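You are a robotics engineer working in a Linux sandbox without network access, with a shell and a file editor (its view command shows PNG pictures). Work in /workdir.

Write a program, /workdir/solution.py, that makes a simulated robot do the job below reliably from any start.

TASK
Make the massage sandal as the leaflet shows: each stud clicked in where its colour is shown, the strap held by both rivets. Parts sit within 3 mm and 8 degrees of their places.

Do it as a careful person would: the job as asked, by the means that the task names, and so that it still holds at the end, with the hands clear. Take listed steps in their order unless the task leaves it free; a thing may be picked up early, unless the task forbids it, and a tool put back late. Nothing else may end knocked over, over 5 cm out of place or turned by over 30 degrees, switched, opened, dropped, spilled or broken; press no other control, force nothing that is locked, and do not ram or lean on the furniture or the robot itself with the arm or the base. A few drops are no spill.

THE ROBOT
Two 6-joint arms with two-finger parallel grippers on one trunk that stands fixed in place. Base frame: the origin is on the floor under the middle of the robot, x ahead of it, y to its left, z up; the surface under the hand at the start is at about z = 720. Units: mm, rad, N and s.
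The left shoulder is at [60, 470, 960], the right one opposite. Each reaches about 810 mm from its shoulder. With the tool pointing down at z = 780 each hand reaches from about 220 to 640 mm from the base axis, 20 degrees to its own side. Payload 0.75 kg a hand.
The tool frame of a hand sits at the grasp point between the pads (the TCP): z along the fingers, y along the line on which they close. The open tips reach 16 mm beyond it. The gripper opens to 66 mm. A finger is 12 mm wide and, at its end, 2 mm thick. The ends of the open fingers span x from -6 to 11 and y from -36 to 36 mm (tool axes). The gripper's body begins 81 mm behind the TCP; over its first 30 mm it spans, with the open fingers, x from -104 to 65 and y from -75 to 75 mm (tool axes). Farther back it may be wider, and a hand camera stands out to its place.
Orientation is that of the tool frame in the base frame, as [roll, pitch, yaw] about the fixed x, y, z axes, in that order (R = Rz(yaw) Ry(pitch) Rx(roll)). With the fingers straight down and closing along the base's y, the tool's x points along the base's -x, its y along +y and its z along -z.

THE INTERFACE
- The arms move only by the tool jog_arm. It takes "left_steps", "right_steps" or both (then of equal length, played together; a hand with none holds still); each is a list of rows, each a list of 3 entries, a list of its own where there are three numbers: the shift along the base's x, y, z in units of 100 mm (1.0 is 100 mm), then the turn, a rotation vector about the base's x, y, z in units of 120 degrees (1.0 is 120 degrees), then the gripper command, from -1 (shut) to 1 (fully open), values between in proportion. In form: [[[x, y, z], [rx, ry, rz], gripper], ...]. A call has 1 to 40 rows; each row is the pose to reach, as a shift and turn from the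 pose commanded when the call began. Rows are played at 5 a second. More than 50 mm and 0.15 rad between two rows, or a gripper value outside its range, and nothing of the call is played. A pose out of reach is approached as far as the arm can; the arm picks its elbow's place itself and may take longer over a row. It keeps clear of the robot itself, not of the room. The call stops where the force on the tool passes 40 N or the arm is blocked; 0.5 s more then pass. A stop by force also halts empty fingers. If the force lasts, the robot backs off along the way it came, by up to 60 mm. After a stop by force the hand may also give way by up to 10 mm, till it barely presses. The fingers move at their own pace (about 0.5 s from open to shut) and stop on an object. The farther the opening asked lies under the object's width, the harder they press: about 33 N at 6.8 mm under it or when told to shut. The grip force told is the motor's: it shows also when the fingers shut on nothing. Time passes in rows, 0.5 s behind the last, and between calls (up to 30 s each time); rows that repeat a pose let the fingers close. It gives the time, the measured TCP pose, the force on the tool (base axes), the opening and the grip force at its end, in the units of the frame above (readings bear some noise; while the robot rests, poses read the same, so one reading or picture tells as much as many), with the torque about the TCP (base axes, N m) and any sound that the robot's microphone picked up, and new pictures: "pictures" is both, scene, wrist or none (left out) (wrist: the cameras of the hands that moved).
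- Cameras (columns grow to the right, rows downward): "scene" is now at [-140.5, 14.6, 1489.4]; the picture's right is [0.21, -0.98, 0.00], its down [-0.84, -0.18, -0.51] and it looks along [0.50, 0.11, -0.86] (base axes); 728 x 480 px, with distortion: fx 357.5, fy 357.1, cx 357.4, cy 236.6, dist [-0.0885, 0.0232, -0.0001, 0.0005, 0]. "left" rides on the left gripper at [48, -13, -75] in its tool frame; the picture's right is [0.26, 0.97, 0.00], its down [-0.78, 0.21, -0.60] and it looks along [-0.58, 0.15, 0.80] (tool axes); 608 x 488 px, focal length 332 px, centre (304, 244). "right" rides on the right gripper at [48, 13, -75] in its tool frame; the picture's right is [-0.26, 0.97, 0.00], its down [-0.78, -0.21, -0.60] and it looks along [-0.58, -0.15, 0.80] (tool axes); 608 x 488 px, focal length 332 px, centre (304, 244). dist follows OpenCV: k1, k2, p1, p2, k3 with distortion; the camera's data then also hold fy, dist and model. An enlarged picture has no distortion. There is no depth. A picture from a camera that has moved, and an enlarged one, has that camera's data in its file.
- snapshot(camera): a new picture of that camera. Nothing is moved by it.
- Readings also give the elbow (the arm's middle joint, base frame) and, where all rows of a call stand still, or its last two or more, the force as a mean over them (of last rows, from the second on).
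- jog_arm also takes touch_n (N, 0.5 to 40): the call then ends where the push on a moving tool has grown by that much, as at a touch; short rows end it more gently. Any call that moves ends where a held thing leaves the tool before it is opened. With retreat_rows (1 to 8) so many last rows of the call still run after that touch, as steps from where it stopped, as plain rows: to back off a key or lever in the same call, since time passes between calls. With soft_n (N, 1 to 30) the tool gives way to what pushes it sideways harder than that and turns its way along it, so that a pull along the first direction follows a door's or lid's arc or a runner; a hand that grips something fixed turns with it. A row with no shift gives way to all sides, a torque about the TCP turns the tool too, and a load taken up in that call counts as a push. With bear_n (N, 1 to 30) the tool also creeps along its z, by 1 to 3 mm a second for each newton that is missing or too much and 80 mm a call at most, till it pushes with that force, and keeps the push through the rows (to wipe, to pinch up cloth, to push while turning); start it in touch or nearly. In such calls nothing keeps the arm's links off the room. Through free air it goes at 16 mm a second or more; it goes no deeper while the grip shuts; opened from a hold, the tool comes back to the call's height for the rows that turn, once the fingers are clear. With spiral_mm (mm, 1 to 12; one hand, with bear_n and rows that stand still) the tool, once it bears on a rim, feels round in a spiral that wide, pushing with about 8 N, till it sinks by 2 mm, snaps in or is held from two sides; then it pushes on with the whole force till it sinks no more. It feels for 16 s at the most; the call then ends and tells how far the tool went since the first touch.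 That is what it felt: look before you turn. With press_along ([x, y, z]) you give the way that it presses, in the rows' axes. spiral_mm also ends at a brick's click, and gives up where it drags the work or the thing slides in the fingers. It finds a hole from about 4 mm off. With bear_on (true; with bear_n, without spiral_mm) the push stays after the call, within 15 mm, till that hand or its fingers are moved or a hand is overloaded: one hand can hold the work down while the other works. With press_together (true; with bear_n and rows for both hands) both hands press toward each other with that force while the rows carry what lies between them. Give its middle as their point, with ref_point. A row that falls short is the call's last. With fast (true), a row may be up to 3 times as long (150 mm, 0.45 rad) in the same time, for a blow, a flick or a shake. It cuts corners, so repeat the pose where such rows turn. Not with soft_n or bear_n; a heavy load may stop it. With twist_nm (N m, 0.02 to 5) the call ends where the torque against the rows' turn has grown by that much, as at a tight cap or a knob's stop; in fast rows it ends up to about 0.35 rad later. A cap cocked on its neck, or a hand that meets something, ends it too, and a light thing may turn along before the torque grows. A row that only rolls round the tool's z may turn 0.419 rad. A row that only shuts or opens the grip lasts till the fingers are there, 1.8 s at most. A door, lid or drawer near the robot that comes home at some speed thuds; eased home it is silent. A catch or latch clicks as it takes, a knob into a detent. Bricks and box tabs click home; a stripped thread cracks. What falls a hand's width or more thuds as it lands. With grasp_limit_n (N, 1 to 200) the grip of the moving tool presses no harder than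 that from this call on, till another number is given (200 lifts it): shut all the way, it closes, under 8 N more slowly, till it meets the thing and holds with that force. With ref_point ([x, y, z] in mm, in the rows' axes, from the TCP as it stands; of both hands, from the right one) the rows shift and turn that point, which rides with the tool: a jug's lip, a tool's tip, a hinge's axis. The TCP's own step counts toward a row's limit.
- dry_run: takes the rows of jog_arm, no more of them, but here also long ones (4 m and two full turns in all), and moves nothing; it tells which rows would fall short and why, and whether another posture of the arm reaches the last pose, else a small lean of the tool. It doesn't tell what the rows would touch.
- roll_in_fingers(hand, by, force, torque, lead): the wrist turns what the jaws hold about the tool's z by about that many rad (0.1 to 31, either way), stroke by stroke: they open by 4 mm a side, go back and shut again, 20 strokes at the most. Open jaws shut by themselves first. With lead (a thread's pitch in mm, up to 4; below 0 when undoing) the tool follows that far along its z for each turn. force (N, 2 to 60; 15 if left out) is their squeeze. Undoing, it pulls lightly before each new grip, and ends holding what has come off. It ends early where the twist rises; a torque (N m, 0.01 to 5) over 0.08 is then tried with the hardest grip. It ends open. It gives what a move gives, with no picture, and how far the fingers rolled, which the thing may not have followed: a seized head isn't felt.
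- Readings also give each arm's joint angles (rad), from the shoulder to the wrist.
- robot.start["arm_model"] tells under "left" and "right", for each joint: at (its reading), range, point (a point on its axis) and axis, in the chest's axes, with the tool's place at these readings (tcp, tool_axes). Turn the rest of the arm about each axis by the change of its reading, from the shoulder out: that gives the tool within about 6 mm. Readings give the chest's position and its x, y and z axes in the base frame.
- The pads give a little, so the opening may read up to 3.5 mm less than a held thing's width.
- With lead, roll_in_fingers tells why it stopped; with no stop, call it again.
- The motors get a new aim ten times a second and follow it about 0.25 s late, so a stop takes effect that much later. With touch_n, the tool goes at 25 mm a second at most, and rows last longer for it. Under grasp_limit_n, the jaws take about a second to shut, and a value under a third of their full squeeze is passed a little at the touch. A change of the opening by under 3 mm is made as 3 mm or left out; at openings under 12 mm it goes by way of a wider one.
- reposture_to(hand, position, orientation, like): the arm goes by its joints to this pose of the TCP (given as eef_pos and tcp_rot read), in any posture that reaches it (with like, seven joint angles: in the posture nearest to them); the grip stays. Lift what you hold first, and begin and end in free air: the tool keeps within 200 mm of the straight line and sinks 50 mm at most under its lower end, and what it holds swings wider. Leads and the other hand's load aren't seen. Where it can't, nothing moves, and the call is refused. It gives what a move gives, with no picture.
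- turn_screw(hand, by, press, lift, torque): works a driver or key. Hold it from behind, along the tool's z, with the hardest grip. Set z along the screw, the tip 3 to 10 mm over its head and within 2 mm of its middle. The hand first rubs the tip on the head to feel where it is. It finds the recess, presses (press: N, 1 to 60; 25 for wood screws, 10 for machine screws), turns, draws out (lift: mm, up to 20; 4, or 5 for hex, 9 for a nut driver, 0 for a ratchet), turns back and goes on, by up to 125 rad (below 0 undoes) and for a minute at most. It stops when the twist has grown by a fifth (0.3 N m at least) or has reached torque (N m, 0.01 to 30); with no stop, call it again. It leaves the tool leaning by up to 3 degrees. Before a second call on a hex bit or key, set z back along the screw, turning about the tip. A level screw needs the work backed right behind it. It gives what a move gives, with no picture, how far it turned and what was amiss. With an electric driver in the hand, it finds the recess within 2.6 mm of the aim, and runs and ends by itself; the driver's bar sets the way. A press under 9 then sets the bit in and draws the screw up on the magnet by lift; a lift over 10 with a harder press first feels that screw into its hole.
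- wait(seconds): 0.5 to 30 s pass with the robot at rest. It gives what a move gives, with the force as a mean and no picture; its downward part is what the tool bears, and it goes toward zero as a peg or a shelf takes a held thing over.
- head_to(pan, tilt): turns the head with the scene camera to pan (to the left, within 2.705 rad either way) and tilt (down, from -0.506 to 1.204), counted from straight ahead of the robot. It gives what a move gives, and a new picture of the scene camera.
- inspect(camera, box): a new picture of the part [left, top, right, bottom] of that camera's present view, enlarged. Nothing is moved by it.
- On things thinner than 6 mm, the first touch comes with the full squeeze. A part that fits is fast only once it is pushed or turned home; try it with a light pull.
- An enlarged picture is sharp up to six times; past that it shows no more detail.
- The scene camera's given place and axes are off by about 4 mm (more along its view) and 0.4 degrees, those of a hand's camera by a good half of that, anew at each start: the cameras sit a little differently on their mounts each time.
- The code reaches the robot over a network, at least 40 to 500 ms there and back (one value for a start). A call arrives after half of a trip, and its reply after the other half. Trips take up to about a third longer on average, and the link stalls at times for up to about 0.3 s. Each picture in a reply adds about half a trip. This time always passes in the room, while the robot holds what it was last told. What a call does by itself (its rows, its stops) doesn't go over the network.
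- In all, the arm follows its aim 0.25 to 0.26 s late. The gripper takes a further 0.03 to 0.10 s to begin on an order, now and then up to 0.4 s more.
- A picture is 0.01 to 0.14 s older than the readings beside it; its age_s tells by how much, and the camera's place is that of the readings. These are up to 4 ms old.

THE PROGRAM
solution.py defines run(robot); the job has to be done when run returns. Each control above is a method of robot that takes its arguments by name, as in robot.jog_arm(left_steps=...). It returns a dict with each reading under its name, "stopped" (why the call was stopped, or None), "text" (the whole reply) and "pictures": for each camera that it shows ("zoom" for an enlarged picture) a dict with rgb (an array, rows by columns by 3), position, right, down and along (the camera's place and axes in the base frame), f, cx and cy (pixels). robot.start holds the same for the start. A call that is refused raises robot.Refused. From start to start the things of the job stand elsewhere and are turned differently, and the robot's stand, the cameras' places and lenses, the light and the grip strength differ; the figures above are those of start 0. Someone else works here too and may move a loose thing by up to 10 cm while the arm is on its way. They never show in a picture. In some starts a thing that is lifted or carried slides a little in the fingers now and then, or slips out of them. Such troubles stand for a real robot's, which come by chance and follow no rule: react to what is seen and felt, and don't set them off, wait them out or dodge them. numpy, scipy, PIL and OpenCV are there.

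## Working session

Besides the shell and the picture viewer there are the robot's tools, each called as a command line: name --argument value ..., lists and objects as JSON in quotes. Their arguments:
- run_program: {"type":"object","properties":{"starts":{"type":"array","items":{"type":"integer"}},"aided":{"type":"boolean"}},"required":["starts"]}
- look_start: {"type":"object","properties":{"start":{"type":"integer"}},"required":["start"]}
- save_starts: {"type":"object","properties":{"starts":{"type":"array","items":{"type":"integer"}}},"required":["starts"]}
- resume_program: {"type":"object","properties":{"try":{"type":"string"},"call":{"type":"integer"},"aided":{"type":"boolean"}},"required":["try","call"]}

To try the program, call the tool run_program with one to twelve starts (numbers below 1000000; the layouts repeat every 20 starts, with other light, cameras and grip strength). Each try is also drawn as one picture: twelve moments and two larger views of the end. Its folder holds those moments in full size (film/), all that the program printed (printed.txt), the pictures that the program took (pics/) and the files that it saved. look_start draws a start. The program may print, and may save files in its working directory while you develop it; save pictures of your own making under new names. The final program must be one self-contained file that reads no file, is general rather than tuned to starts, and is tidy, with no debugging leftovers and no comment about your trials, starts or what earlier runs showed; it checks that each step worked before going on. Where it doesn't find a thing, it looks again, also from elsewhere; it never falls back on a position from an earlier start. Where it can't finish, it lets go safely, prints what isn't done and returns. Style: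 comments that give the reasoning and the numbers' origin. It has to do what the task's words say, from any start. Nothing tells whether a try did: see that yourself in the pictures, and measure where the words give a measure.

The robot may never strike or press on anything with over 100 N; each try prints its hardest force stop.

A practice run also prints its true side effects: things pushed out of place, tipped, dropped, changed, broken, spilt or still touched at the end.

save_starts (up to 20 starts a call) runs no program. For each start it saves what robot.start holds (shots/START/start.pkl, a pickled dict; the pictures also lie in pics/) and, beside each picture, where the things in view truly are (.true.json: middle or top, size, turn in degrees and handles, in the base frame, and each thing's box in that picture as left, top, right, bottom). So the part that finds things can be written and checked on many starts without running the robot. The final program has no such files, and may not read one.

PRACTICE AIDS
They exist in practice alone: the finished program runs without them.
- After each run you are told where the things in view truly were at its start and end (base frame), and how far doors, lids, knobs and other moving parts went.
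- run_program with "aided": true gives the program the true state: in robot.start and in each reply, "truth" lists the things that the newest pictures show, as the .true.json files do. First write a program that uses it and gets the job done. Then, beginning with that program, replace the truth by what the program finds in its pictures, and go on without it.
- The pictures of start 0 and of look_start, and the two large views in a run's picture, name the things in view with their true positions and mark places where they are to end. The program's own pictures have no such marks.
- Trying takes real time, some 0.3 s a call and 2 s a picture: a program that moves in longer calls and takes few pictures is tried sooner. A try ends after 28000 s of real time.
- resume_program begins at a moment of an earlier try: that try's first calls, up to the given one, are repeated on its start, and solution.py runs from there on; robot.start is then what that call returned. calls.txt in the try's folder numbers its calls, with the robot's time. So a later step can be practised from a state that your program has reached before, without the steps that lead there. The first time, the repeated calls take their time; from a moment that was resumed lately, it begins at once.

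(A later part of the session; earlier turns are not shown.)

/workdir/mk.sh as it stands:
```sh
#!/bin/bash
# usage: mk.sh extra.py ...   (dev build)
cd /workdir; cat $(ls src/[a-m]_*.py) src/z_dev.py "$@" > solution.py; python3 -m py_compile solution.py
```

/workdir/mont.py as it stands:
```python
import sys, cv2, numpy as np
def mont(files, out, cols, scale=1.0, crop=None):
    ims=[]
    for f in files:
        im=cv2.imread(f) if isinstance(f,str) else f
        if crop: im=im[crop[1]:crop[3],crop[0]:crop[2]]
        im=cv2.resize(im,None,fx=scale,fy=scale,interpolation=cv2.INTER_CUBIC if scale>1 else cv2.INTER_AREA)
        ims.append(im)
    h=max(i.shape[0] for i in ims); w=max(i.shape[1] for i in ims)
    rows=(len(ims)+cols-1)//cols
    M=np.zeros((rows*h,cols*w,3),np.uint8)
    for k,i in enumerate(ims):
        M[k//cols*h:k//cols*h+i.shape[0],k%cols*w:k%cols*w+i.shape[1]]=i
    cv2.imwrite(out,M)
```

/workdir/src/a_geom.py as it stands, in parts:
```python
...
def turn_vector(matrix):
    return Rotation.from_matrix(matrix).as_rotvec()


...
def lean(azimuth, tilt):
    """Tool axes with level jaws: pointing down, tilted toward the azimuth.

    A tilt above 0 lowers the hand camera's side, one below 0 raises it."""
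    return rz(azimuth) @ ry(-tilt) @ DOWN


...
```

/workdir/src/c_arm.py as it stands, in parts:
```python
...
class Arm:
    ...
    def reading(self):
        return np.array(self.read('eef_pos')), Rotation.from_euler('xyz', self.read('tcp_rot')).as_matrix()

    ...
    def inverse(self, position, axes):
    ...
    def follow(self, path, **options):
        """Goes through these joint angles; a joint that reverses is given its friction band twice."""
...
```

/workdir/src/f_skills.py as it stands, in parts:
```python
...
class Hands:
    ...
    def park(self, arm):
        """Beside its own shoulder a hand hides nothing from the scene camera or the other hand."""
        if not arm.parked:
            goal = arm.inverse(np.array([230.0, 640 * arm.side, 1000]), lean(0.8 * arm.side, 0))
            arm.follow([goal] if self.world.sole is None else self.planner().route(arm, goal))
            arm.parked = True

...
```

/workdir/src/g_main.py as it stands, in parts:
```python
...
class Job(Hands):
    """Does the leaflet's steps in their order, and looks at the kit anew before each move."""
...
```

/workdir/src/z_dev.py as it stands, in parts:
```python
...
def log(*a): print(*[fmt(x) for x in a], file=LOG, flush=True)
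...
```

```bash
cd /workdir; awk '/step at call 160/,/step at call 308/' runs/023_start1/log.txt | cut -c1-170 | head -230
```

```text
--- step at call 160 t 309.5 cpu 24.65
board 9 [413.1, 1.8, 0.0] 0.06
sole 0.87 16 16 [355.9, 1.1, 753.5] [0.0, 0.1, -134.8] ([355.0, 0.0, 742.0], -135.0, 0)
   strap fits [(1748, 60), (1434, 240)] [np.float64(0.674074074074074), np.float64(0.4219269102990033)]
   dark 0.78 116.77
strap [331.2, -493.7, 750.9] [-2.8, -2.7, 60.6] ([328.0, -501.0, 753.0], 61.0, 0)
    d55 strap
    d56 tile
    d57 tile
    d58 tile
parts [('re', 490, 319, 744), ('re', 422, 210, 750), ('re', 541, -207, 740), ('bl', 393, 152, 739), ('bl', 423, 260, 750), ('ye', 372, 260, 750), ('ye', 542, 179, 738), (
sole cost [0.51]
    arrived left [-8.4, 2.8, -16.6] [0.97, 0.84, 0.17]
    d59 examine blue 0.44
examine blue 0.44 [399.5, 155.4, 736.5] [0.88, 0.48, -0.0] 730.0 seen-off [-6.4, -5.6, -0.1] ([393.0, 153.0, 737.0], 116.0, 90)
options [('re', 1.3), ('re', 1.3), ('re', 1.6), ('bl', -2.7), ('bl', 1.7), ('ye', 1.6), ('ye', 1.2), ('ye', 2.6), ('ye', 2.6)]
PICK left blue [399.5, 155.4, 736.5] [0.88, 0.48, -0.0] tool [0.56, 0.31, -0.77] angle 50.0 width 13.0 26.0
    arrived left [2.6, 4.0, 4.3] [1.4, 4.7, 0.8]
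    d60 part
    part [-5.6, -0.1, -2.8] [0.87, 0.5, -0.05] [64.0, 33.0] [60.0, 33.0]
      miss [0.3, -0.0, -3.8] [-0.2, 0.5, 1.4]
    d61 part
    part [0.73, 2.03, 0.07] [0.87, 0.5, -0.02] [65.0, 30.0] [65.0, 30.0]
    grip miss [-9.9, -1.2, 14.8]
      miss [2.08, -1.56, -1.18] [-2.8, 4.9, 4.0]
      miss [-0.35, 1.9, -0.88] [-4.0, 4.3, 5.1]
      miss [-1.39, 2.54, -0.82] [-1.7, -0.2, 5.9]
    d62 part
    part [0.62, 0.61, 0.25] [0.87, 0.5, -0.02] [66.0, 29.0] [66.0, 29.0]
    grip miss [-0.0, -2.88, 0.7]
      miss [-0.43, 1.79, -0.25] [2.8, -6.2, 1.8]
      miss [0.72, -1.17, -0.81] [2.2, -7.4, 0.2]
      miss [0.74, -1.1, -0.61] [-2.9, -2.4, 4.6]
    d63 part
    part [0.08, -0.2, -0.42] [0.87, 0.5, -0.02] [66.0, 29.0] [66.0, 29.0]
    grip miss [-0.55, 1.43, 0.8]
      miss [0.69, -0.54, -0.93] [-8.5, 6.1, 13.7]
      miss [0.64, -0.42, -0.83] [-10.6, 7.7, 17.2]
    d64 part
    part [0.0, 0.13, -0.06] [0.87, 0.5, -0.02] [66.0, 29.0] [66.0, 29.0]
    grip miss [-0.28, 0.78, 0.95]
  [shut] 359.0 [383.1, 145.6, 744.6] F [-3.4, 3.0, 10.3] w 11.4  
    d65 held
    held [9.7, -0.0, 18.2] 48.84 -0.0 [42.0, 30.0] [41.0, 30.0] 1
USE blue 48.84 2.08 2 0.0
    arrived left [-0.1, 4.2, -6.9] [2.78, 1.71, 2.14]
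    spots 6 [np.int64(2), np.int64(1), np.int64(0)]
    d66 sole
    sole [3.6, 3.0, -0.8] [-1.7, 0.7, 3.1] 66 66.0
      miss [-0.3, 6.5, -9.1] [0.3, -1.0, 1.1]
      miss [0.11, -0.76, -0.64] [0.6, -1.9, 1.6]
    d67 held
    held [8.4, 0.2, 19.1] 49.47 -0.0 [40.0, 30.0] [30.0, 30.0] 1
    d68 sole
    sole [0.52, -0.21, 0.61] [-0.04, -0.07, 0.06] 143 143.0
    d69 close
    tip [0.8, 1.2, 13.4] [-0.0, -0.02, -1.0]
      miss [-1.39, -2.67, 0.77] [-1.9, 4.0, 2.6]
      miss [0.32, -0.41, 0.77] [-1.8, 5.0, 2.3]
      miss [0.52, -0.39, 0.77] [-2.1, 2.6, 1.3]
    d70 held
    held [8.8, 0.4, 19.0] 49.76 -0.0 [41.0, 30.0] [33.0, 30.0] 1
    d71 sole
    sole [-0.07, 0.03, -0.0] [0.01, -0.07, 0.05] 135 135.0
    d72 close
    tip [-0.68, 0.1, 2.48] [-0.01, 0.01, -1.0]
  [stroke 1.2] 380.7 [391.6, 68.4, 780.8] F [-4.2, 8.6, 7.5] w 11.4  
  [bear 1.1] 382.7 [391.7, 68.2, 780.9] F [-2.8, 8.5, 6.3] w 11.4  
    d73 missed
      miss [-0.6, 0.3, 7.0] [1.9, -4.9, -3.2]
      miss [-0.48, 0.38, -1.7] [2.2, -4.5, -3.6]
    d74 held
    held [8.6, 0.7, 19.1] 49.65 0.0 [42.0, 30.0] [30.0, 30.0] 1
    d75 sole
    sole [0.24, -0.12, 0.2] [-0.01, 0.06, -0.16] 151 151.0
    d76 close
    tip [0.4, 0.1, 14.6] [-0.0, 0.0, -1.0]
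      miss [-0.6, 0.2, -6.0] [-1.3, 1.6, 1.8]
      miss [0.65, -0.19, -0.1] [-0.7, 2.4, 1.9]
      miss [0.96, -0.57, 1.9] [-1.8, 4.9, 3.1]
    d77 held
    held [8.7, 0.3, 18.9] 49.6 0.0 [41.0, 30.0] [29.0, 30.0] 1
    d78 sole
    sole [-0.02, -0.04, -0.03] [0.06, -0.07, 0.08] 124 124.0
    d79 close
    tip [-1.74, 0.02, 0.82] [-0.0, 0.0, -1.0]
      miss [0.19, 1.5, 0.61] [-0.8, 1.6, -1.8]
      miss [-0.17, 2.14, 0.09] [1.1, -5.2, -3.5]
      miss [0.59, 0.55, 0.51] [1.0, -5.8, -4.8]
    d80 held
    held [8.5, 0.4, 18.9] 49.53 0.0 [41.0, 30.0] [34.0, 30.0] 1
    d81 sole
    sole [0.21, 0.11, -0.06] [-0.07, 0.02, 0.0] 147 147.0
    d82 close
    tip [0.09, 0.12, 2.96] [0.01, -0.0, -1.0]
  [stroke -1.6] 401.5 [392.8, 68.5, 783.3] F [-1.2, 1.0, 1.8] w 11.4  
  [bear 0.1] 403.5 [393.4, 68.2, 781.6] F [-0.8, 5.3, 6.7] w 11.4  
    d83 missed
      miss [2.3, -4.4, 10.0] [3.4, -4.5, -3.6]
      miss [0.66, -1.62, 1.76] [0.0, 1.1, -3.7]
    d84 held
    held [8.6, 0.5, 19.1] 49.71 0.0 [41.0, 30.0] [32.0, 30.0] 1
    d85 sole
    sole [-0.91, 0.35, 0.11] [0.05, 0.09, 0.1] 140 140.0
    d86 close
    tip [0.4, 1.3, 10.9] [-0.01, 0.02, -1.0]
      miss [-1.5, 4.2, -9.3] [1.0, -1.8, 1.6]
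      miss [0.31, -0.67, 1.02] [-0.3, -2.1, 3.3]
      miss [1.51, -1.43, 2.28] [-2.4, 4.2, 2.4]
    d87 held
    held [8.8, 0.4, 18.7] 49.46 -0.0 [41.0, 30.0] [30.0, 30.0] 1
    d88 sole
    sole [0.41, -0.03, -0.19] [-0.05, -0.09, 0.01] 154 154.0
    d89 close
    tip [1.9, -1.4, 3.9] [0.0, -0.01, -1.0]
      miss [-0.81, 0.93, -0.95] [-0.7, 1.2, 1.3]
      miss [0.35, -2.38, 1.07] [0.8, -1.6, 1.4]
      miss [-0.09, -1.87, 0.78] [-1.1, 5.5, 2.4]
    d90 held
    held [8.5, 0.3, 18.7] 49.52 0.0 [40.0, 30.0] [30.0, 30.0] 1
    d91 sole
    sole [-0.28, -0.28, 0.03] [0.01, 0.03, -0.02] 146 146.0
    d92 close
    tip [2.5, 0.0, 3.4] [0.0, -0.0, -1.0]
      miss [0.69, 0.08, 0.11] [3.0, -5.0, -2.7]
      miss [0.69, 0.18, 0.11] [1.5, -3.9, -3.0]
      miss [0.74, 0.33, 0.22] [1.2, -3.4, -2.4]
    d93 held
    held [8.7, 0.4, 18.9] 49.57 0.0 [41.0, 30.0] [32.0, 30.0] 1
    d94 sole
    sole [0.15, 0.22, 0.06] [0.01, -0.01, 0.0] 144 144.0
    d95 close
    tip [0.38, -0.78, 2.46] [-0.0, 0.0, -1.0]
  [stroke 1.0] 429.0 [392.8, 69.7, 780.9] F [-3.1, 2.5, 6.7] w 11.4  
  [bear 1.1] 431.0 [392.8, 69.7, 780.8] F [-3.0, 2.0, 6.3] w 11.4  
    d96 missed
      miss [0.8, -2.0, 7.9] [2.5, -4.0, -3.5]
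      miss [0.28, -0.76, 0.91] [-0.6, 1.2, -3.7]
    d97 held
    held [8.4, 0.2, 19.2] 49.99 -0.0 [39.0, 30.0] [28.0, 30.0] 1
    d98 sole
    sole [-1.09, 1.34, -0.19] [-0.02, 0.11, 0.49] 154 154.0
    d99 close
    tip [1.2, -0.8, 12.3] [-0.02, 0.01, -1.0]
      miss [-1.5, 1.8, -8.7] [0.7, -0.6, 0.9]
      miss [-0.14, 0.13, 1.02] [0.8, -1.9, 0.1]
      miss [1.75, -1.12, 1.89] [1.0, -0.6, -1.8]
    d100 held
    held [8.4, 0.2, 19.1] 49.88 0.0 [39.0, 30.0] [30.0, 30.0] 1
    d101 sole
    sole [0.42, 0.06, 0.28] [0.04, -0.2, 0.01] 124 124.0
    d102 close
    tip [-2.77, -0.74, 1.78] [-0.0, -0.01, -1.0]
      miss [0.53, -0.15, -0.19] [0.0, 1.7, -2.2]
    d103 held
    held [8.5, 0.5, 19.0] 49.88 0.0 [40.0, 30.0] [31.0, 30.0] 1
    d104 sole
    sole [-0.08, 0.01, 0.02] [-0.02, 0.04, 0.04] 137 137.0
    d105 close
    tip [-1.8, 0.3, 3.2] [0.0, 0.01, -1.0]
  [stroke 0.3] 446.3 [389.9, 67.9, 781.4] F [-3.3, 4.6, 3.2] w 11.4  
  [bear 0.3] 448.3 [390.1, 67.8, 781.4] F [-2.6, 4.4, 6.2] w 11.4  
    d106 missed
FAILED the blue part does not go into its hole
--- step at call 267 t 450.6 cpu 31.29
board 9 [413.2, 1.8, 0.0] 0.06
sole 0.87 16 16 [355.5, 2.1, 753.5] [0.0, 0.1, -134.2] ([355.0, 1.0, 742.0], -134.0, 0)
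   strap fits [(1748, 60), (1434, 240)] [np.float64(0.6715867158671587), np.float64(0.4119601328903654)]
   dark 0.78 117.12
strap [331.2, -493.7, 750.9] [-2.7, -2.6, 60.6] ([328.0, -501.0, 753.0], 61.0, 0)
    d107 strap
    d108 tile
    d109 tile
    d110 tile
parts [('re', 490, 319, 744), ('re', 422, 210, 750), ('re', 541, -207, 740), ('bl', 423, 260, 750), ('ye', 372, 260, 750), ('ye', 542, 179, 738), ('ye', 437, -300, 738), 
USE blue 49.88 2.54 2 4.45
    arrived left [-6.5, 5.9, -14.9] [0.76, 2.34, -0.04]
    spots 11 [np.int64(0), np.int64(2), np.int64(1), np.int64(4), np.int64(14), np.int64(11), np.int64(3), np.int64(15), np.int64(5), np.int64(6), np.int64(8)]
    d111 sole
    sole [4.5, -6.2, 6.6] [-2.04, 1.77, 1.96] 210 209.0
      miss [0.4, 2.8, -6.8] [-3.9, 3.2, 2.5]
      miss [-0.96, 0.65, -1.58] [1.1, -0.1, 1.7]
    d112 held
    held [8.9, -0.0, 18.3] 49.48 0.01 [40.0, 30.0] [36.0, 30.0] 1
    d113 sole
    sole [0.66, 0.4, -0.12] [-0.06, -0.11, 0.03] 304 304.0
    d114 close
    tip [0.1, -0.2, 14.8] [0.02, -0.01, -1.0]
      miss [2.13, -1.66, 2.15] [-4.9, 3.5, 2.8]
      miss [0.86, -1.07, 1.04] [-4.4, 2.3, 1.7]
      miss [-1.29, 0.25, -0.66] [-4.6, 3.2, 2.3]
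    d115 held
    held [8.3, 0.6, 18.3] 49.26 0.01 [40.0, 30.0] [38.0, 30.0] 1
    d116 sole
    sole [-0.13, -0.24, -0.03] [-0.11, -0.16, 0.23] 209 186.0
    d117 close
    tip [2.2, -1.1, 4.3] [-0.0, -0.0, -1.0]
      miss [0.47, -0.98, 2.5] [4.6, -2.4, -1.4]
      miss [0.97, -0.76, 2.53] [2.5, -0.3, -2.5]
      miss [1.14, -1.44, 2.17] [-0.6, 0.5, -3.2]
    d118 held
    held [9.0, 0.4, 18.2] 49.22 0.0 [41.0, 30.0] [35.0, 30.0] 1
    d119 sole
    sole [0.32, -0.01, 0.04] [0.15, 0.14, -0.12] 179 179.0
    d120 close
    tip [-1.18, 1.76, 2.35] [-0.02, 0.01, -1.0]
      miss [-1.21, 1.37, -2.81] [-0.6, -0.3, -2.2]
      miss [0.69, 1.45, -1.23] [2.0, -1.3, 0.5]
      miss [0.22, 1.17, -1.23] [1.7, -1.8, 1.1]
    d121 held
    held [8.9, 0.2, 18.3] 49.34 0.0 [41.0, 30.0] [36.0, 30.0] 1
    d122 sole
    sole [-0.25, -0.05, 0.02] [0.0, 0.01, -0.05] 194 193.0
    d123 close
    tip [1.0, -0.3, 4.2] [0.01, -0.01, -1.0]
  [stroke 3.2] 496.8 [400.2, 79.1, 778.4] F [0.5, 0.7, 2.1] w 11.4  
  [seated 8.0] 499.8 [400.8, 78.9, 773.6] F [-6.8, 7.9, 12.0] w 11.4  
  [press 7] 502.0 [401.2, 78.5, 773.2] F [-5.0, 6.9, 20.8] w 11.4  
    HEARD ['heard: snap']
  [press 12] 504.0 [401.5, 78.4, 771.4] F [-10.0, 8.1, 27.8] w 11.4  heard: snap
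  [let off] 505.8 [401.5, 78.4, 771.6] F [-2.6, 6.0, 12.1] w 11.4  
SET blue 2 True 10.02 ([396.0, 70.0, 755.0], 120.0, 0)
--- step at call 308 t 508.9 cpu 33.74
```

```bash
cd /workdir; cat m.py | head -40; python3 m.py 023_start1 3 0.8 66 69 72 73 82 83 95 96 123
```

```text
import sys,glob,os
from mont import mont
# m.py run cols scale pattern...
d=sys.argv[1]
if d=='-': d=sorted(glob.glob('runs/*'))[-1]
elif not os.path.isdir(d): d=sorted(glob.glob('runs/*'+d+'*'))[-1]
fs=[]
for p in sys.argv[4:]:
    if p.isdigit(): p='d%03d_*.jpg'%int(p)
    if '-' in p and p.replace('-','').isdigit():
        a,b=map(int,p.split('-')); fs+=[f for k in range(a,b+1) for f in sorted(glob.glob(d+'/d%03d_*.jpg'%k))]
    else: fs+=sorted(glob.glob(d+'/'+p))
print(len(fs),d); mont(fs,'v/a.png',int(sys.argv[2]),float(sys.argv[3]))
9 runs/023_start1
```

View /workdir/v/a.png

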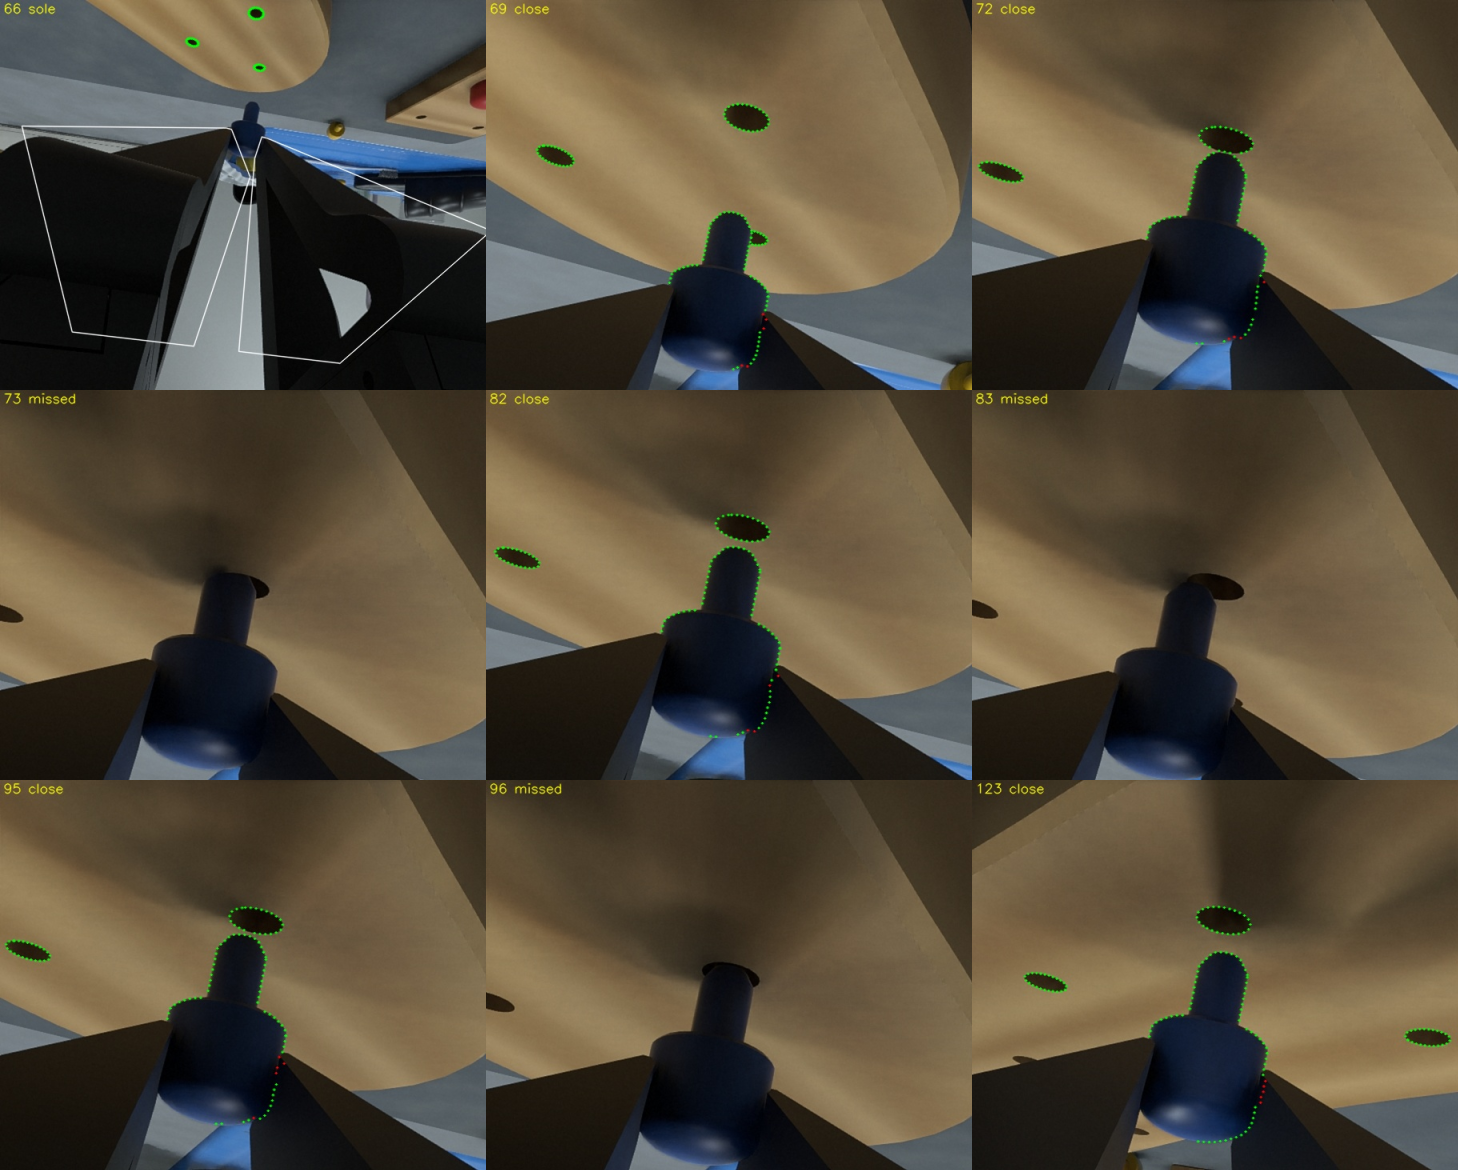

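```bash
cd /workdir; ls exp; grep -l spiral exp/* src_old/* 2>/dev/null
```

```text
base0.py
cmd0.py
e1.py
e10.py
e11.py
e12.py
e13.py
e14.py
e15.py
e2.py
e3.py
e4.py
e5.py
e6.py
e7.py
e8.py
e9.py
eh.py
full.py
kin0.py
res.py
s3.py
exp/e5.py
```

```bash
cd /workdir; cat exp/e5.py | head -70; ls runs | head -40; grep -il spiral runs/*/log.txt runs/*/calls.txt 2>/dev/null | head
```

```text
def truth(link, name, near):
    T = [t for t in link.last.get('truth', []) if name in t['name']]
    if T:
        t = min(T, key=lambda t: norm(np.array(t['centre']) - near)); return t['centre'], t['yaw'], t['tilt']
def see_stud(arm, kind, c, a, width=60, held=False, tag='s', shift=8.):
    sh = SHAPES[kind]
    v = arm.look_at(c, width); sc = v.scale(c)
    hid = arm.fingers(v, (-arm.side,) if held else (-1, 1))
    B = min(find_blobs(v, kind, sc, hid), key=lambda b: norm(b.middle - v.project(c)))
    mid = c - a * sh.height / 2
    c = c + v.origin + v.ray(B.middle) * v.f / sc - mid
    c, a, m = fit_stud(B, sh, c, a, shift)
    dump(tag, v, [(sh, c, a)], B.rim[~B.cut], hid)
    log(tag, c, a, 'misfit', m, 'iou', B.overlap(sh, c, a))
    return c, a
def see_sole(arm, sp, sR, spread, tag):
    v = arm.look(); P, R = arm.pose(); spots = find_holes(v)
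    m = match_holes(v, spots, R.T @ (sp - P), R.T @ sR, TIP, spread)
    dump(tag, v, dots=v.project(m[0] + HOLES @ m[1].T), hulls=[s[:2] + CIRCLE * s[2] for s in spots])
    log(tag, len(spots), m[2], 'sole', P + R @ m[0], np.degrees(turn_vector(R @ m[1] @ sR.T)))
    return m
def run(robot):
    link = Link(robot); L, A = Arm(link, 'left'), Arm(link, 'right')
    log('calib', A.calibrate(A.look()), A.mount)
    L.line(np.array([300., 500, 1000]))
    kind = 'yellow'; sh = SHAPES[kind]
    a = heading(np.radians(-88)); c = np.array([434., -305, 738]) + a * 1.5
    t = np.radians(-37); R = lean(np.radians(92), t)
    # head middle in the tool frame when the low tip corner is on the board
    corner = TIP + [-TIP_HALF, 0, 0]
    up = R.T @ UP; at = R.T @ a
    want = corner + up * sh.radius + at * (2 * TIP_HALF * np.cos(t) + 1.0)
    A.grip = 0.0
    A.follow([A.inverse(c - R @ want + UP * 110, R)]); state(A, 'above')
    A.line(c - R @ want + UP * 55, R, pictures='wrist'); state(A, 'h55')
    for hgt in (25, 8):
        A.look(); P, Rn = A.pose()
        ct, at_ = see_stud(A, kind, Rn.T @ (c - P), Rn.T @ a, 70)
        c = P + Rn @ ct; a = Rn @ at_; log('world', c, a)
        R = lean(np.arctan2(-a[1], -a[0]), t); T = c - R @ want + UP * hgt
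        A.line(T, R); state(A, 'h%d' % hgt); log('err', A.pose()[0] - T, A.lead * 1000)
    P, Rn = A.pose(); ct, at_ = see_stud(A, kind, Rn.T @ (c - P), Rn.T @ a, 50); c = P + Rn @ ct; a = Rn @ at_; log('world', c, a)
    T = c - R @ want - UP * 4
    A.line(T, R, pace=8); state(A, 'down'); log('err', A.pose()[0] - T)
    P, Rn = A.pose(); ct, at_ = see_stud(A, kind, Rn.T @ (c - P), Rn.T @ a, 50); log('want', want, 'diff', Rn @ (ct - want))
    A.set_opening(0); state(A, 'shut')
    A.line(A.pose()[0] + UP * 80); state(A, 'lift')
    ct, at_ = see_stud(A, kind, ct * [1, 0, 1], at_, 45, True, 'held', 4.)
    log('theta', np.degrees(np.arctan2(at_[0], at_[2])))
    sp = np.array([472., 0, 754]); sR = rz(-np.pi / 2); k = 8
    R = lean(1.5, np.radians(53)); tip = ct + at_ * sh.stem
    T = sp + sR @ HOLES[k] - R @ tip
    A.follow([A.inverse(T + UP * 100, R)]); A.line(T + UP * 45, R, pictures='wrist'); state(A, 'hover')
    spread = np.array([8, 8, 8, .06, .06, .06])
    for hgt in (20, 8, 3):
        p, ax, seen = see_sole(A, sp, sR, spread, 'sole'); P, Rn = A.pose()
        ct, at_ = see_stud(A, kind, ct, at_, 45, True, 'held', 4.); tip = ct + at_ * sh.stem
        log('tip in sole', ax.T @ (tip - p) - HOLES[k], 'axis', ax.T @ at_)
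        true = rz(-np.pi / 2) @ ax.T
        fix = turn_onto(true @ at_, -UP); R = fix @ Rn
        T = P + true @ (p + ax @ HOLES[k]) + UP * hgt - fix @ true @ tip
        sp, sR = P + Rn @ p, Rn @ ax; spread = np.array([3, 3, 3, .03, .03, .03])
        A.line(T, R, pictures='wrist'); state(A, 'h%d' % hgt); log('err', A.pose()[0] - T, A.lead * 1000)
    def check(tag):
        p, ax, seen = see_sole(A, sp, sR, spread * 2, tag)
        c2, a2 = see_stud(A, kind, ct, at_, 45, True, 'held', 4.)
        log('tip in sole', ax.T @ (tip - p) - HOLES[k], 'axis', ax.T @ at_, truth(link, kind, sp + sR @ HOLES[k]), truth(link, 'sole', sp))
    check('pre')
    Z = [(np.zeros(3), np.zeros(3))]
    A.jog(Z * 5, bear_n=20, spiral_mm=4, press_along=[0, 0, -1], pictures='wrist'); state(A, 'spiral'); check('post')
002_start1
003_start20
003_start22
003_start23
003_start24
003_start25
003_start26
003_start27
003_start28
003_start29
003_start30
004_start1
005_start1
006_start1
007_start1
008_start1
009_start1
010_start1
011_start1
011_start22
012_start1
013_start1
014_start1
015_start1
016_start1
017_start1
018_start1
019_start20
019_start25
019_start28
019_start35
019_start37
019_start39
020_start1
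021_start1
022_start1
023_start1
023_start22
023_start23
023_start24
runs/008_start1/log.txt
runs/014_start1/log.txt
```

```bash
cd /workdir; awk '/step at call 269/,/step at call 357/' runs/023_start22/log.txt | cut -c1-170 | grep -v "    d[0-9]* \(tile\|strap\)" | head -150
```

```text
--- step at call 269 t 457.4 cpu 29.84
board 10 [402.2, 12.8, 0.0] -0.69
sole 0.87 16 16 [335.0, -37.0, 753.7] [-0.1, 0.0, -55.2] ([342.0, -36.0, 742.0], -55.0, 0)
   strap fits [(1487, 330), (1306, 160)] [np.float64(0.7508305647840532), np.float64(0.37969924812030076)]
   dark 0.76 110.66
strap [307.5, 515.8, 751.1] [-0.8, 1.2, -25.9] ([314.0, 517.0, 753.0], -26.0, 0)
parts [('re', 388, 186, 744), ('re', 501, -196, 744), ('re', 528, 253, 744), ('bl', 316, 179, 736), ('bl', 409, -196, 750), ('ye', 328, 271, 738), ('ye', 400, -288, 738),
sole cost [0.31]
options [('re', 2.6), ('re', 1.4), ('re', 2.6), ('bl', 2.1), ('bl', 1.2), ('ye', -1.4), ('ye', 0.8), ('ye', 5.4)]
PICK left yellow [333.4, 275.0, 738.0] [0.82, 0.57, 0.0] tool [0.53, 0.36, -0.77] angle 50.0 width 16 29
    arrived left [-0.8, 8.5, -1.2] [-0.1, 0.8, 3.2]
    d111 part
    part [5.3, -11.2, 1.6] [0.83, 0.56, 0.02] [47.0, 25.0] [36.0, 25.0]
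      miss [1.6, -3.6, 1.9] [-0.5, 2.7, 3.5]
      miss [-0.15, 1.13, 0.6] [-1.8, 3.2, 0.5]
    d112 part
    part [-0.44, -0.43, 0.36] [0.83, 0.55, 0.01] [76.0, 30.0] [74.0, 30.0]
    grip miss [-8.5, -0.9, 9.9]
      miss [-0.24, 1.02, -1.25] [-1.2, 1.4, 1.6]
      miss [-0.67, 2.07, 0.06] [-1.1, 0.8, 1.1]
      miss [-0.63, 1.02, -0.19] [1.9, -3.8, -4.1]
    d113 part
    part [-0.55, -0.59, -0.23] [0.83, 0.55, 0.01] [76.0, 30.0] [75.0, 30.0]
    grip miss [-0.77, -0.46, -0.2]
  [shut] 490.1 [318.3, 265.0, 746.0] F [1.2, -2.7, -0.6] w 14.2  
    d114 held
    held [8.7, 0.2, 17.7] 50.34 0.01 [54.0, 30.0] [52.0, 30.0] 1
USE yellow 50.34 3.4 4 6.02
    arrived left [0.6, 4.8, -10.1] [2.74, 0.77, 1.36]
    spots 19 [np.int64(1), np.int64(5), np.int64(14), np.int64(11), np.int64(15), np.int64(4), np.int64(3), np.int64(12), np.int64(8), np.int64(6), np.int64(10), np.int64
    d115 sole
    sole [-0.6, -8.7, 4.7] [0.4, -1.9, -3.1] 375 366.0
      miss [0.4, 1.3, -4.1] [0.1, 0.4, 0.9]
    d116 held
    held [7.8, -0.0, 18.7] 51.28 0.0 [35.0, 30.0] [26.0, 30.0] 1
    d117 sole
    sole [-1.43, -0.53, -0.07] [-0.06, 0.14, -0.18] 566 559.0
    d118 close
    tip [2.1, -1.4, 17.3] [-0.01, -0.01, -1.0]
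      miss [0.52, 1.07, 0.31] [0.1, 1.1, 2.0]
      miss [0.9, -3.1, 2.5] [-0.2, -5.6, -3.5]
      miss [0.02, -1.83, 1.49] [-0.2, 1.4, -2.7]
    d119 held
    held [8.5, 0.3, 17.5] 50.49 -0.0 [54.0, 30.0] [48.0, 30.0] 1
    d120 sole
    sole [0.01, -0.21, -0.29] [0.02, 0.0, 0.06] 361 347.0
    d121 close
    tip [-1.3, 0.2, 3.5] [0.01, 0.0, -1.0]
      miss [-0.25, 0.02, -1.65] [-1.0, 4.9, 2.1]
      miss [-0.3, -0.09, -1.34] [-0.3, 4.1, 2.5]
      miss [-0.54, -0.74, 1.15] [-1.3, 4.2, 1.9]
    d122 held
    held [8.5, 0.0, 17.5] 50.53 0.0 [53.0, 30.0] [48.0, 30.0] 1
    d123 sole
    sole [0.08, -0.2, 0.06] [0.01, 0.03, 0.0] 354 338.0
    d124 close
    tip [0.38, 0.52, 1.93] [0.01, 0.0, -1.0]
  [stroke 3.4] 516.7 [287.1, -10.4, 777.3] F [-1.1, 4.2, 2.8] w 14.2  
  [seated 5.7] 519.0 [287.0, -10.7, 775.0] F [-1.4, 6.1, 2.8] w 14.2  
  [press 7] 520.1 [287.0, -10.7, 775.0] F [-1.4, 4.5, 2.8] w 14.2  
  [press 14] 521.3 [287.0, -10.7, 775.0] F [-1.1, 4.4, 3.0] w 14.2  
  [press 21] 522.5 [287.0, -10.7, 775.0] F [-1.4, 5.4, 2.4] w 14.2  
  [press 28] 523.6 [287.0, -10.7, 775.0] F [-0.4, 5.7, 3.6] w 14.2  
  [press 35] 524.8 [287.0, -10.7, 775.0] F [-1.2, 5.3, 2.0] w 14.2  
  [press 42] 526.0 [287.0, -10.8, 775.0] F [-1.0, 5.4, 2.5] w 14.2  
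  [press 49] 527.1 [287.0, -10.8, 775.0] F [-1.7, 5.4, 3.0] w 14.2  
  [press 56] 528.2 [287.0, -10.8, 775.0] F [-1.7, 5.1, 2.6] w 14.2  
  [let off] 532.8 [306.5, -70.8, 873.3] F [-0.2, -0.2, -2.3] w 14.2  
SET yellow 4 False -94.59 ([313.0, 33.0, 756.0], -149.0, 0)
    HEARD ['heard: thud']
--- step at call 321 t 536.1 cpu 34.47
board 10 [402.2, 12.8, 0.0] -0.69
sole 0.87 15 17 [337.9, -42.1, 753.7] [-0.1, 0.0, -54.2] ([344.0, -41.0, 742.0], -54.0, 0)
   strap fits [(1492, 330), (1310, 160)] [np.float64(0.717607973421927), np.float64(0.3007518796992481)]
   dark 0.76 111.29
strap [307.5, 515.7, 751.1] [-0.7, 1.2, -25.9] ([314.0, 517.0, 753.0], -26.0, 0)
parts [('re', 388, 186, 744), ('re', 501, -196, 744), ('re', 528, 253, 744), ('bl', 316, 179, 736), ('bl', 409, -196, 750), ('ye', 242, -58, 729), ('ye', 400, -288, 738),
sole cost [0.28]
    arrived right [-4.2, -7.3, -13.4] [-0.9, 0.42, -0.3]
    d129 examine yellow 0.42
examine yellow 0.42 [247.8, -61.4, 728.0] [0.81, -0.58, 0.0] 720.0 seen-off [4.4, 9.7, -4.2] ([251.0, -61.0, 728.0], 55.0, 90)
options [('re', 2.6), ('re', 1.4), ('re', 2.6), ('bl', 2.1), ('bl', 1.2), ('ye', -2.2), ('ye', 0.8), ('ye', 5.3)]
PICK right yellow [247.8, -61.4, 728.0] [0.81, -0.58, 0.0] tool [0.52, -0.38, -0.77] angle 50.0 width 16 29
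    arrived right [10.2, -2.4, 12.3] [14.7, 3.9, -35.6]
    d130 part
    part [0.5, 11.5, -0.5] [0.82, -0.57, 0.01] [75.0, 35.0] [74.0, 35.0]
      miss [-0.6, 18.2, -39.5] [0.7, 0.8, 1.9]
      miss [-0.6, 18.2, -39.5] [0.7, 1.0, 1.0]
      miss [-0.6, 18.2, -39.5] [0.6, 0.3, 2.2]
    d131 part
    part [0.03, 0.06, 0.2] [0.82, -0.57, 0.0] [75.0, 34.0] [75.0, 34.0]
    grip miss [-42.6, -14.7, 33.9]
      miss [-0.6, 18.3, -53.3] [0.7, 0.9, 1.8]
      miss [-0.6, 18.3, -53.3] [0.5, 0.5, 1.7]
      miss [-0.6, 18.3, -53.3] [0.6, 1.5, 1.7]
    d132 part
    part [-0.01, 0.01, 0.03] [0.82, -0.57, -0.0] [75.0, 34.0] [75.0, 34.0]
    grip miss [-42.6, -14.7, 33.8]
      miss [-0.6, 18.3, -53.3] [0.1, 1.0, 2.0]
      miss [-0.6, 18.3, -53.3] [-0.3, 1.6, 1.8]
      miss [-0.5, 18.3, -53.3] [0.7, 1.6, 2.6]
    d133 part
    part [0.01, 0.01, -0.03] [0.82, -0.57, -0.0] [75.0, 34.0] [74.0, 34.0]
    grip miss [-42.6, -14.8, 33.9]
      miss [-0.5, 18.3, -53.2] [1.3, 0.9, 1.7]
      miss [-0.5, 18.3, -53.2] [0.4, 1.0, 1.2]
      miss [-0.5, 18.3, -53.2] [0.4, 1.9, 1.5]
    d134 part
    part [0.0, -0.01, 0.04] [0.82, -0.57, -0.0] [75.0, 34.0] [75.0, 34.0]
    grip miss [-42.5, -14.8, 33.8]
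FAILED the fingers do not get round a yellow part
--- step at call 357 t 587.9 cpu 39.0
```

```bash
cd /workdir; ls runs/023_start22 | grep -v "^d[0-9]\|^ck" ; sed -n '305,335p' runs/023_start22/calls.txt | cut -c1-250; grep -n -i -A3 -B6 spiral runs/008_start1/log.txt runs/014_start1/log.txt | cut -c1-400 | head -60
```

```text
calls.txt
film
film.png
log.txt
pics
printed.txt
solution.py
305 514.3 s jog_arm
306 514.6 s inspect
307 515.0 s snapshot
308 516.7 s jog_arm
309 518.0 s jog_arm
310 519.0 s jog_arm
311 520.1 s jog_arm
312 521.3 s jog_arm
313 522.5 s jog_arm
314 523.6 s jog_arm
315 524.8 s jog_arm
316 526.0 s jog_arm
317 527.1 s jog_arm
318 528.2 s jog_arm
319 532.8 s jog_arm
320 534.2 s jog_arm
321 536.1 s jog_arm
322 545.0 s jog_arm
323 547.4 s jog_arm
324 547.6 s inspect
325 548.5 s inspect
326 548.8 s inspect
327 549.2 s inspect
328 549.9 s inspect
329 550.4 s inspect
330 560.0 s jog_arm
331 561.0 s jog_arm
332 562.2 s jog_arm
333 562.5 s inspect
334 567.7 s jog_arm
335 568.7 s jog_arm
runs/008_start1/log.txt-35-tip in sole [-0.74, -0.2, 6.85] axis [0.02, 0.0, -1.0]
runs/008_start1/log.txt-36-  [h3] 29.3 [453.1, -95.0, 786.9] F [-3.4, -1.8, 2.8] w 14.2 32.7  
runs/008_start1/log.txt-37-err [1.19, 0.67, 0.15] [-3.0, 15.0, -6.0, 5.0, 5.0, -5.0]
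runs/008_start1/log.txt-38-pre 5 [np.int64(9), np.int64(8), np.int64(7), np.int64(15)] sole [469.81, 3.55, 760.92] [0.13, -0.07, 0.15]
runs/008_start1/log.txt-39-held [4.47, -1.59, 25.22] [0.86, 0.03, 0.5] misfit 0.69 iou 0.79
runs/008_start1/log.txt-40-tip in sole [-0.76, 0.97, 3.34] axis [0.0, 0.0, -1.0] ([453.0, -89.0, 768.0], -78.0, 8) ([472.0, 0.0, 742.0], -90.0, 0)
runs/008_start1/log.txt:41:  [spiral] 48.8 [454.7, -89.2, 774.8] F [0.0, -0.4, 2.9] w 14.2 32.6 stopped in row 5 (right hand): it sank and bears again, or is held from two sides; the commanded pose is now the measured one the right tool went since the first touch: [0.7, 5.7, -8.1] | stopped in row 5 (right hand): it sank and bears again, or is held from two sides; the commanded pose is now the mea
--
runs/014_start1/log.txt-1-  [start] 32.3 [492.8, -87.9, 785.2] F [-2.7, -1.6, 1.7] w 18.1 33.2  
runs/014_start1/log.txt:2:  [spiral] 51.0 [493.2, -88.3, 774.1] F [-2.2, -3.9, 13.0] w 18.1 33.1  the right tool went since the first touch: [-1.4, -1.7, -0.2]
runs/014_start1/log.txt-3-None
runs/014_start1/log.txt-4-0.7, 498.8, 1003.8]
runs/014_start1/log.txt-5-left_tcp_rot: [-3.138, -0.009, 3.138]
```

View /workdir/runs/023_start22/film.png

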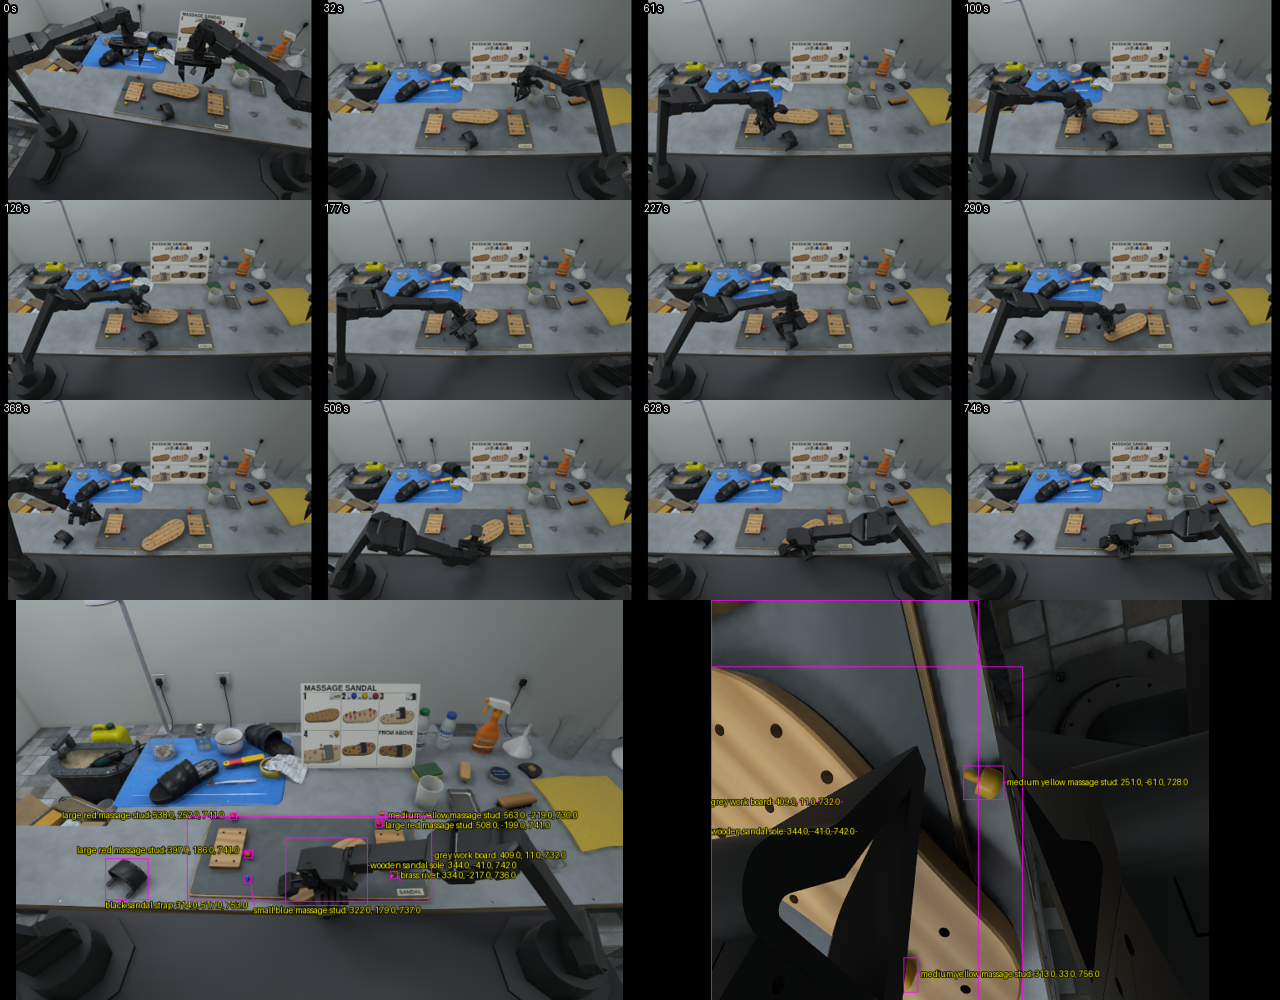

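```bash
cd /workdir; cat > exp/dry1.py <<'EOF'
STEPS=0
def dry(arm, poses):
    P, R = arm.reading()
    steps = [[((p - P) / 100).tolist(), (turn_vector(a @ R.T) / (2 * np.pi / 3)).tolist(), -0.3] for p, a in poses]
    try:
        return arm.link.robot.dry_run(**{arm.name + '_steps': steps})
    except Exception as e:
        return {'text': 'REF ' + str(e)}
def run(robot):
    job = Job(robot)
    L, R = job.arms
    job.park(R); job.park(L)
    A = lean(0, np.radians(50))
    L.follow([L.inverse(np.array([400., 100, 880]), A)])
    r = dry(L, [(np.array([400. - 5 * k, 100, 760]), A) for k in range(40)])
    log({k: v for k, v in r.items() if k != 'pictures'})
    for z in (740, 780, 820, 860, 900):
        r = dry(L, [(np.array([400., 100, z]), A)] + [(np.array([400. - 6 * k, 100, z]), A) for k in range(39)])
        log(z, r['text'])
    log(robot.start['arm_model'])
    log(robot.start['text'])
EOF
./mk.sh exp/dry1.py
```

```text
(no output)
```

run_program --starts '[1]' --aided true

```text
start 1: the program ran to its end; ended at 19 s after 9 calls; force stops 0; side effects: none; picture: runs/024_start1/film.png
truly, at the start (base frame, mm): wooden sandal sole middle [472.0, 0.0, 742.0], turned -90.0 degrees; black sandal strap middle [339.0, 54.0, 763.0], turned -18.0 degrees; large red massage stud middle [420.0, 210.0, 747.0], turned -90.0 degrees; medium yellow massage stud middle [370.0, 260.0, 746.0], turned -90.0 degrees; small blue massage stud middle [420.0, -210.0, 746.0], turned -90.0 degrees; large red massage stud middle [540.0, -210.0, 740.0], turned 88.0 degrees; medium yellow massage stud middle [537.0, 178.0, 738.0], turned -80.0 degrees; small blue massage stud middle [384.0, 155.0, 736.0], turned 49.0 degrees; medium yellow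 massage stud middle [517.0, -245.0, 738.0], turned -35.0 degrees; large red massage stud middle [488.0, 319.0, 741.0], turned 81.0 degrees; medium yellow massage stud middle [434.0, -305.0, 738.0], turned 5.0 degrees; small blue massage stud middle [420.0, 260.0, 746.0], turned -90.0 degrees; brass rivet middle [335.0, -180.0, 736.0], turned 5.0 degrees; brass rivet middle [310.0, -242.0, 736.0], turned 19.0 degrees; grey work board middle [410.0, 0.0, 732.0], turned -90.0 degrees
truly, at the end (base frame, mm): wooden sandal sole middle [472.0, 0.0, 742.0], turned -90.0 degrees; black sandal strap middle [339.0, 54.0, 763.0], turned -18.0 degrees; large red massage stud middle [420.0, 210.0, 747.0], turned -90.0 degrees; medium yellow massage stud middle [370.0, 260.0, 746.0], turned -90.0 degrees; small blue massage stud middle [420.0, -210.0, 746.0], turned -90.0 degrees; large red massage stud middle [540.0, -210.0, 740.0], turned 88.0 degrees; medium yellow massage stud middle [537.0, 178.0, 738.0], turned -80.0 degrees; small blue massage stud middle [384.0, 155.0, 736.0], turned 49.0 degrees; medium yellow massage stud middle [517.0, -245.0, 738.0], turned -35.0 degrees; large red massage stud middle [488.0, 319.0, 741.0], turned 81.0 degrees; medium yellow massage stud middle [434.0, -305.0, 738.0], turned 5.0 degrees; small blue massage stud middle [420.0, 260.0, 746.0], turned -90.0 degrees; brass rivet middle [335.0, -180.0, 736.0], turned 5.0 degrees; brass rivet middle [310.0, -242.0, 736.0], turned 19.0 degrees; grey work board middle [410.0, 0.0, 732.0], turned -90.0 degrees; white wipe middle [774.0, 109.0, 750.0], its own corners [[768.0, 187.0, 747.0], [707.0, 45.0, 721.0], [821.0, 21.0, 720.0], [792.0, 181.0, 744.0]], 58% lying open
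```

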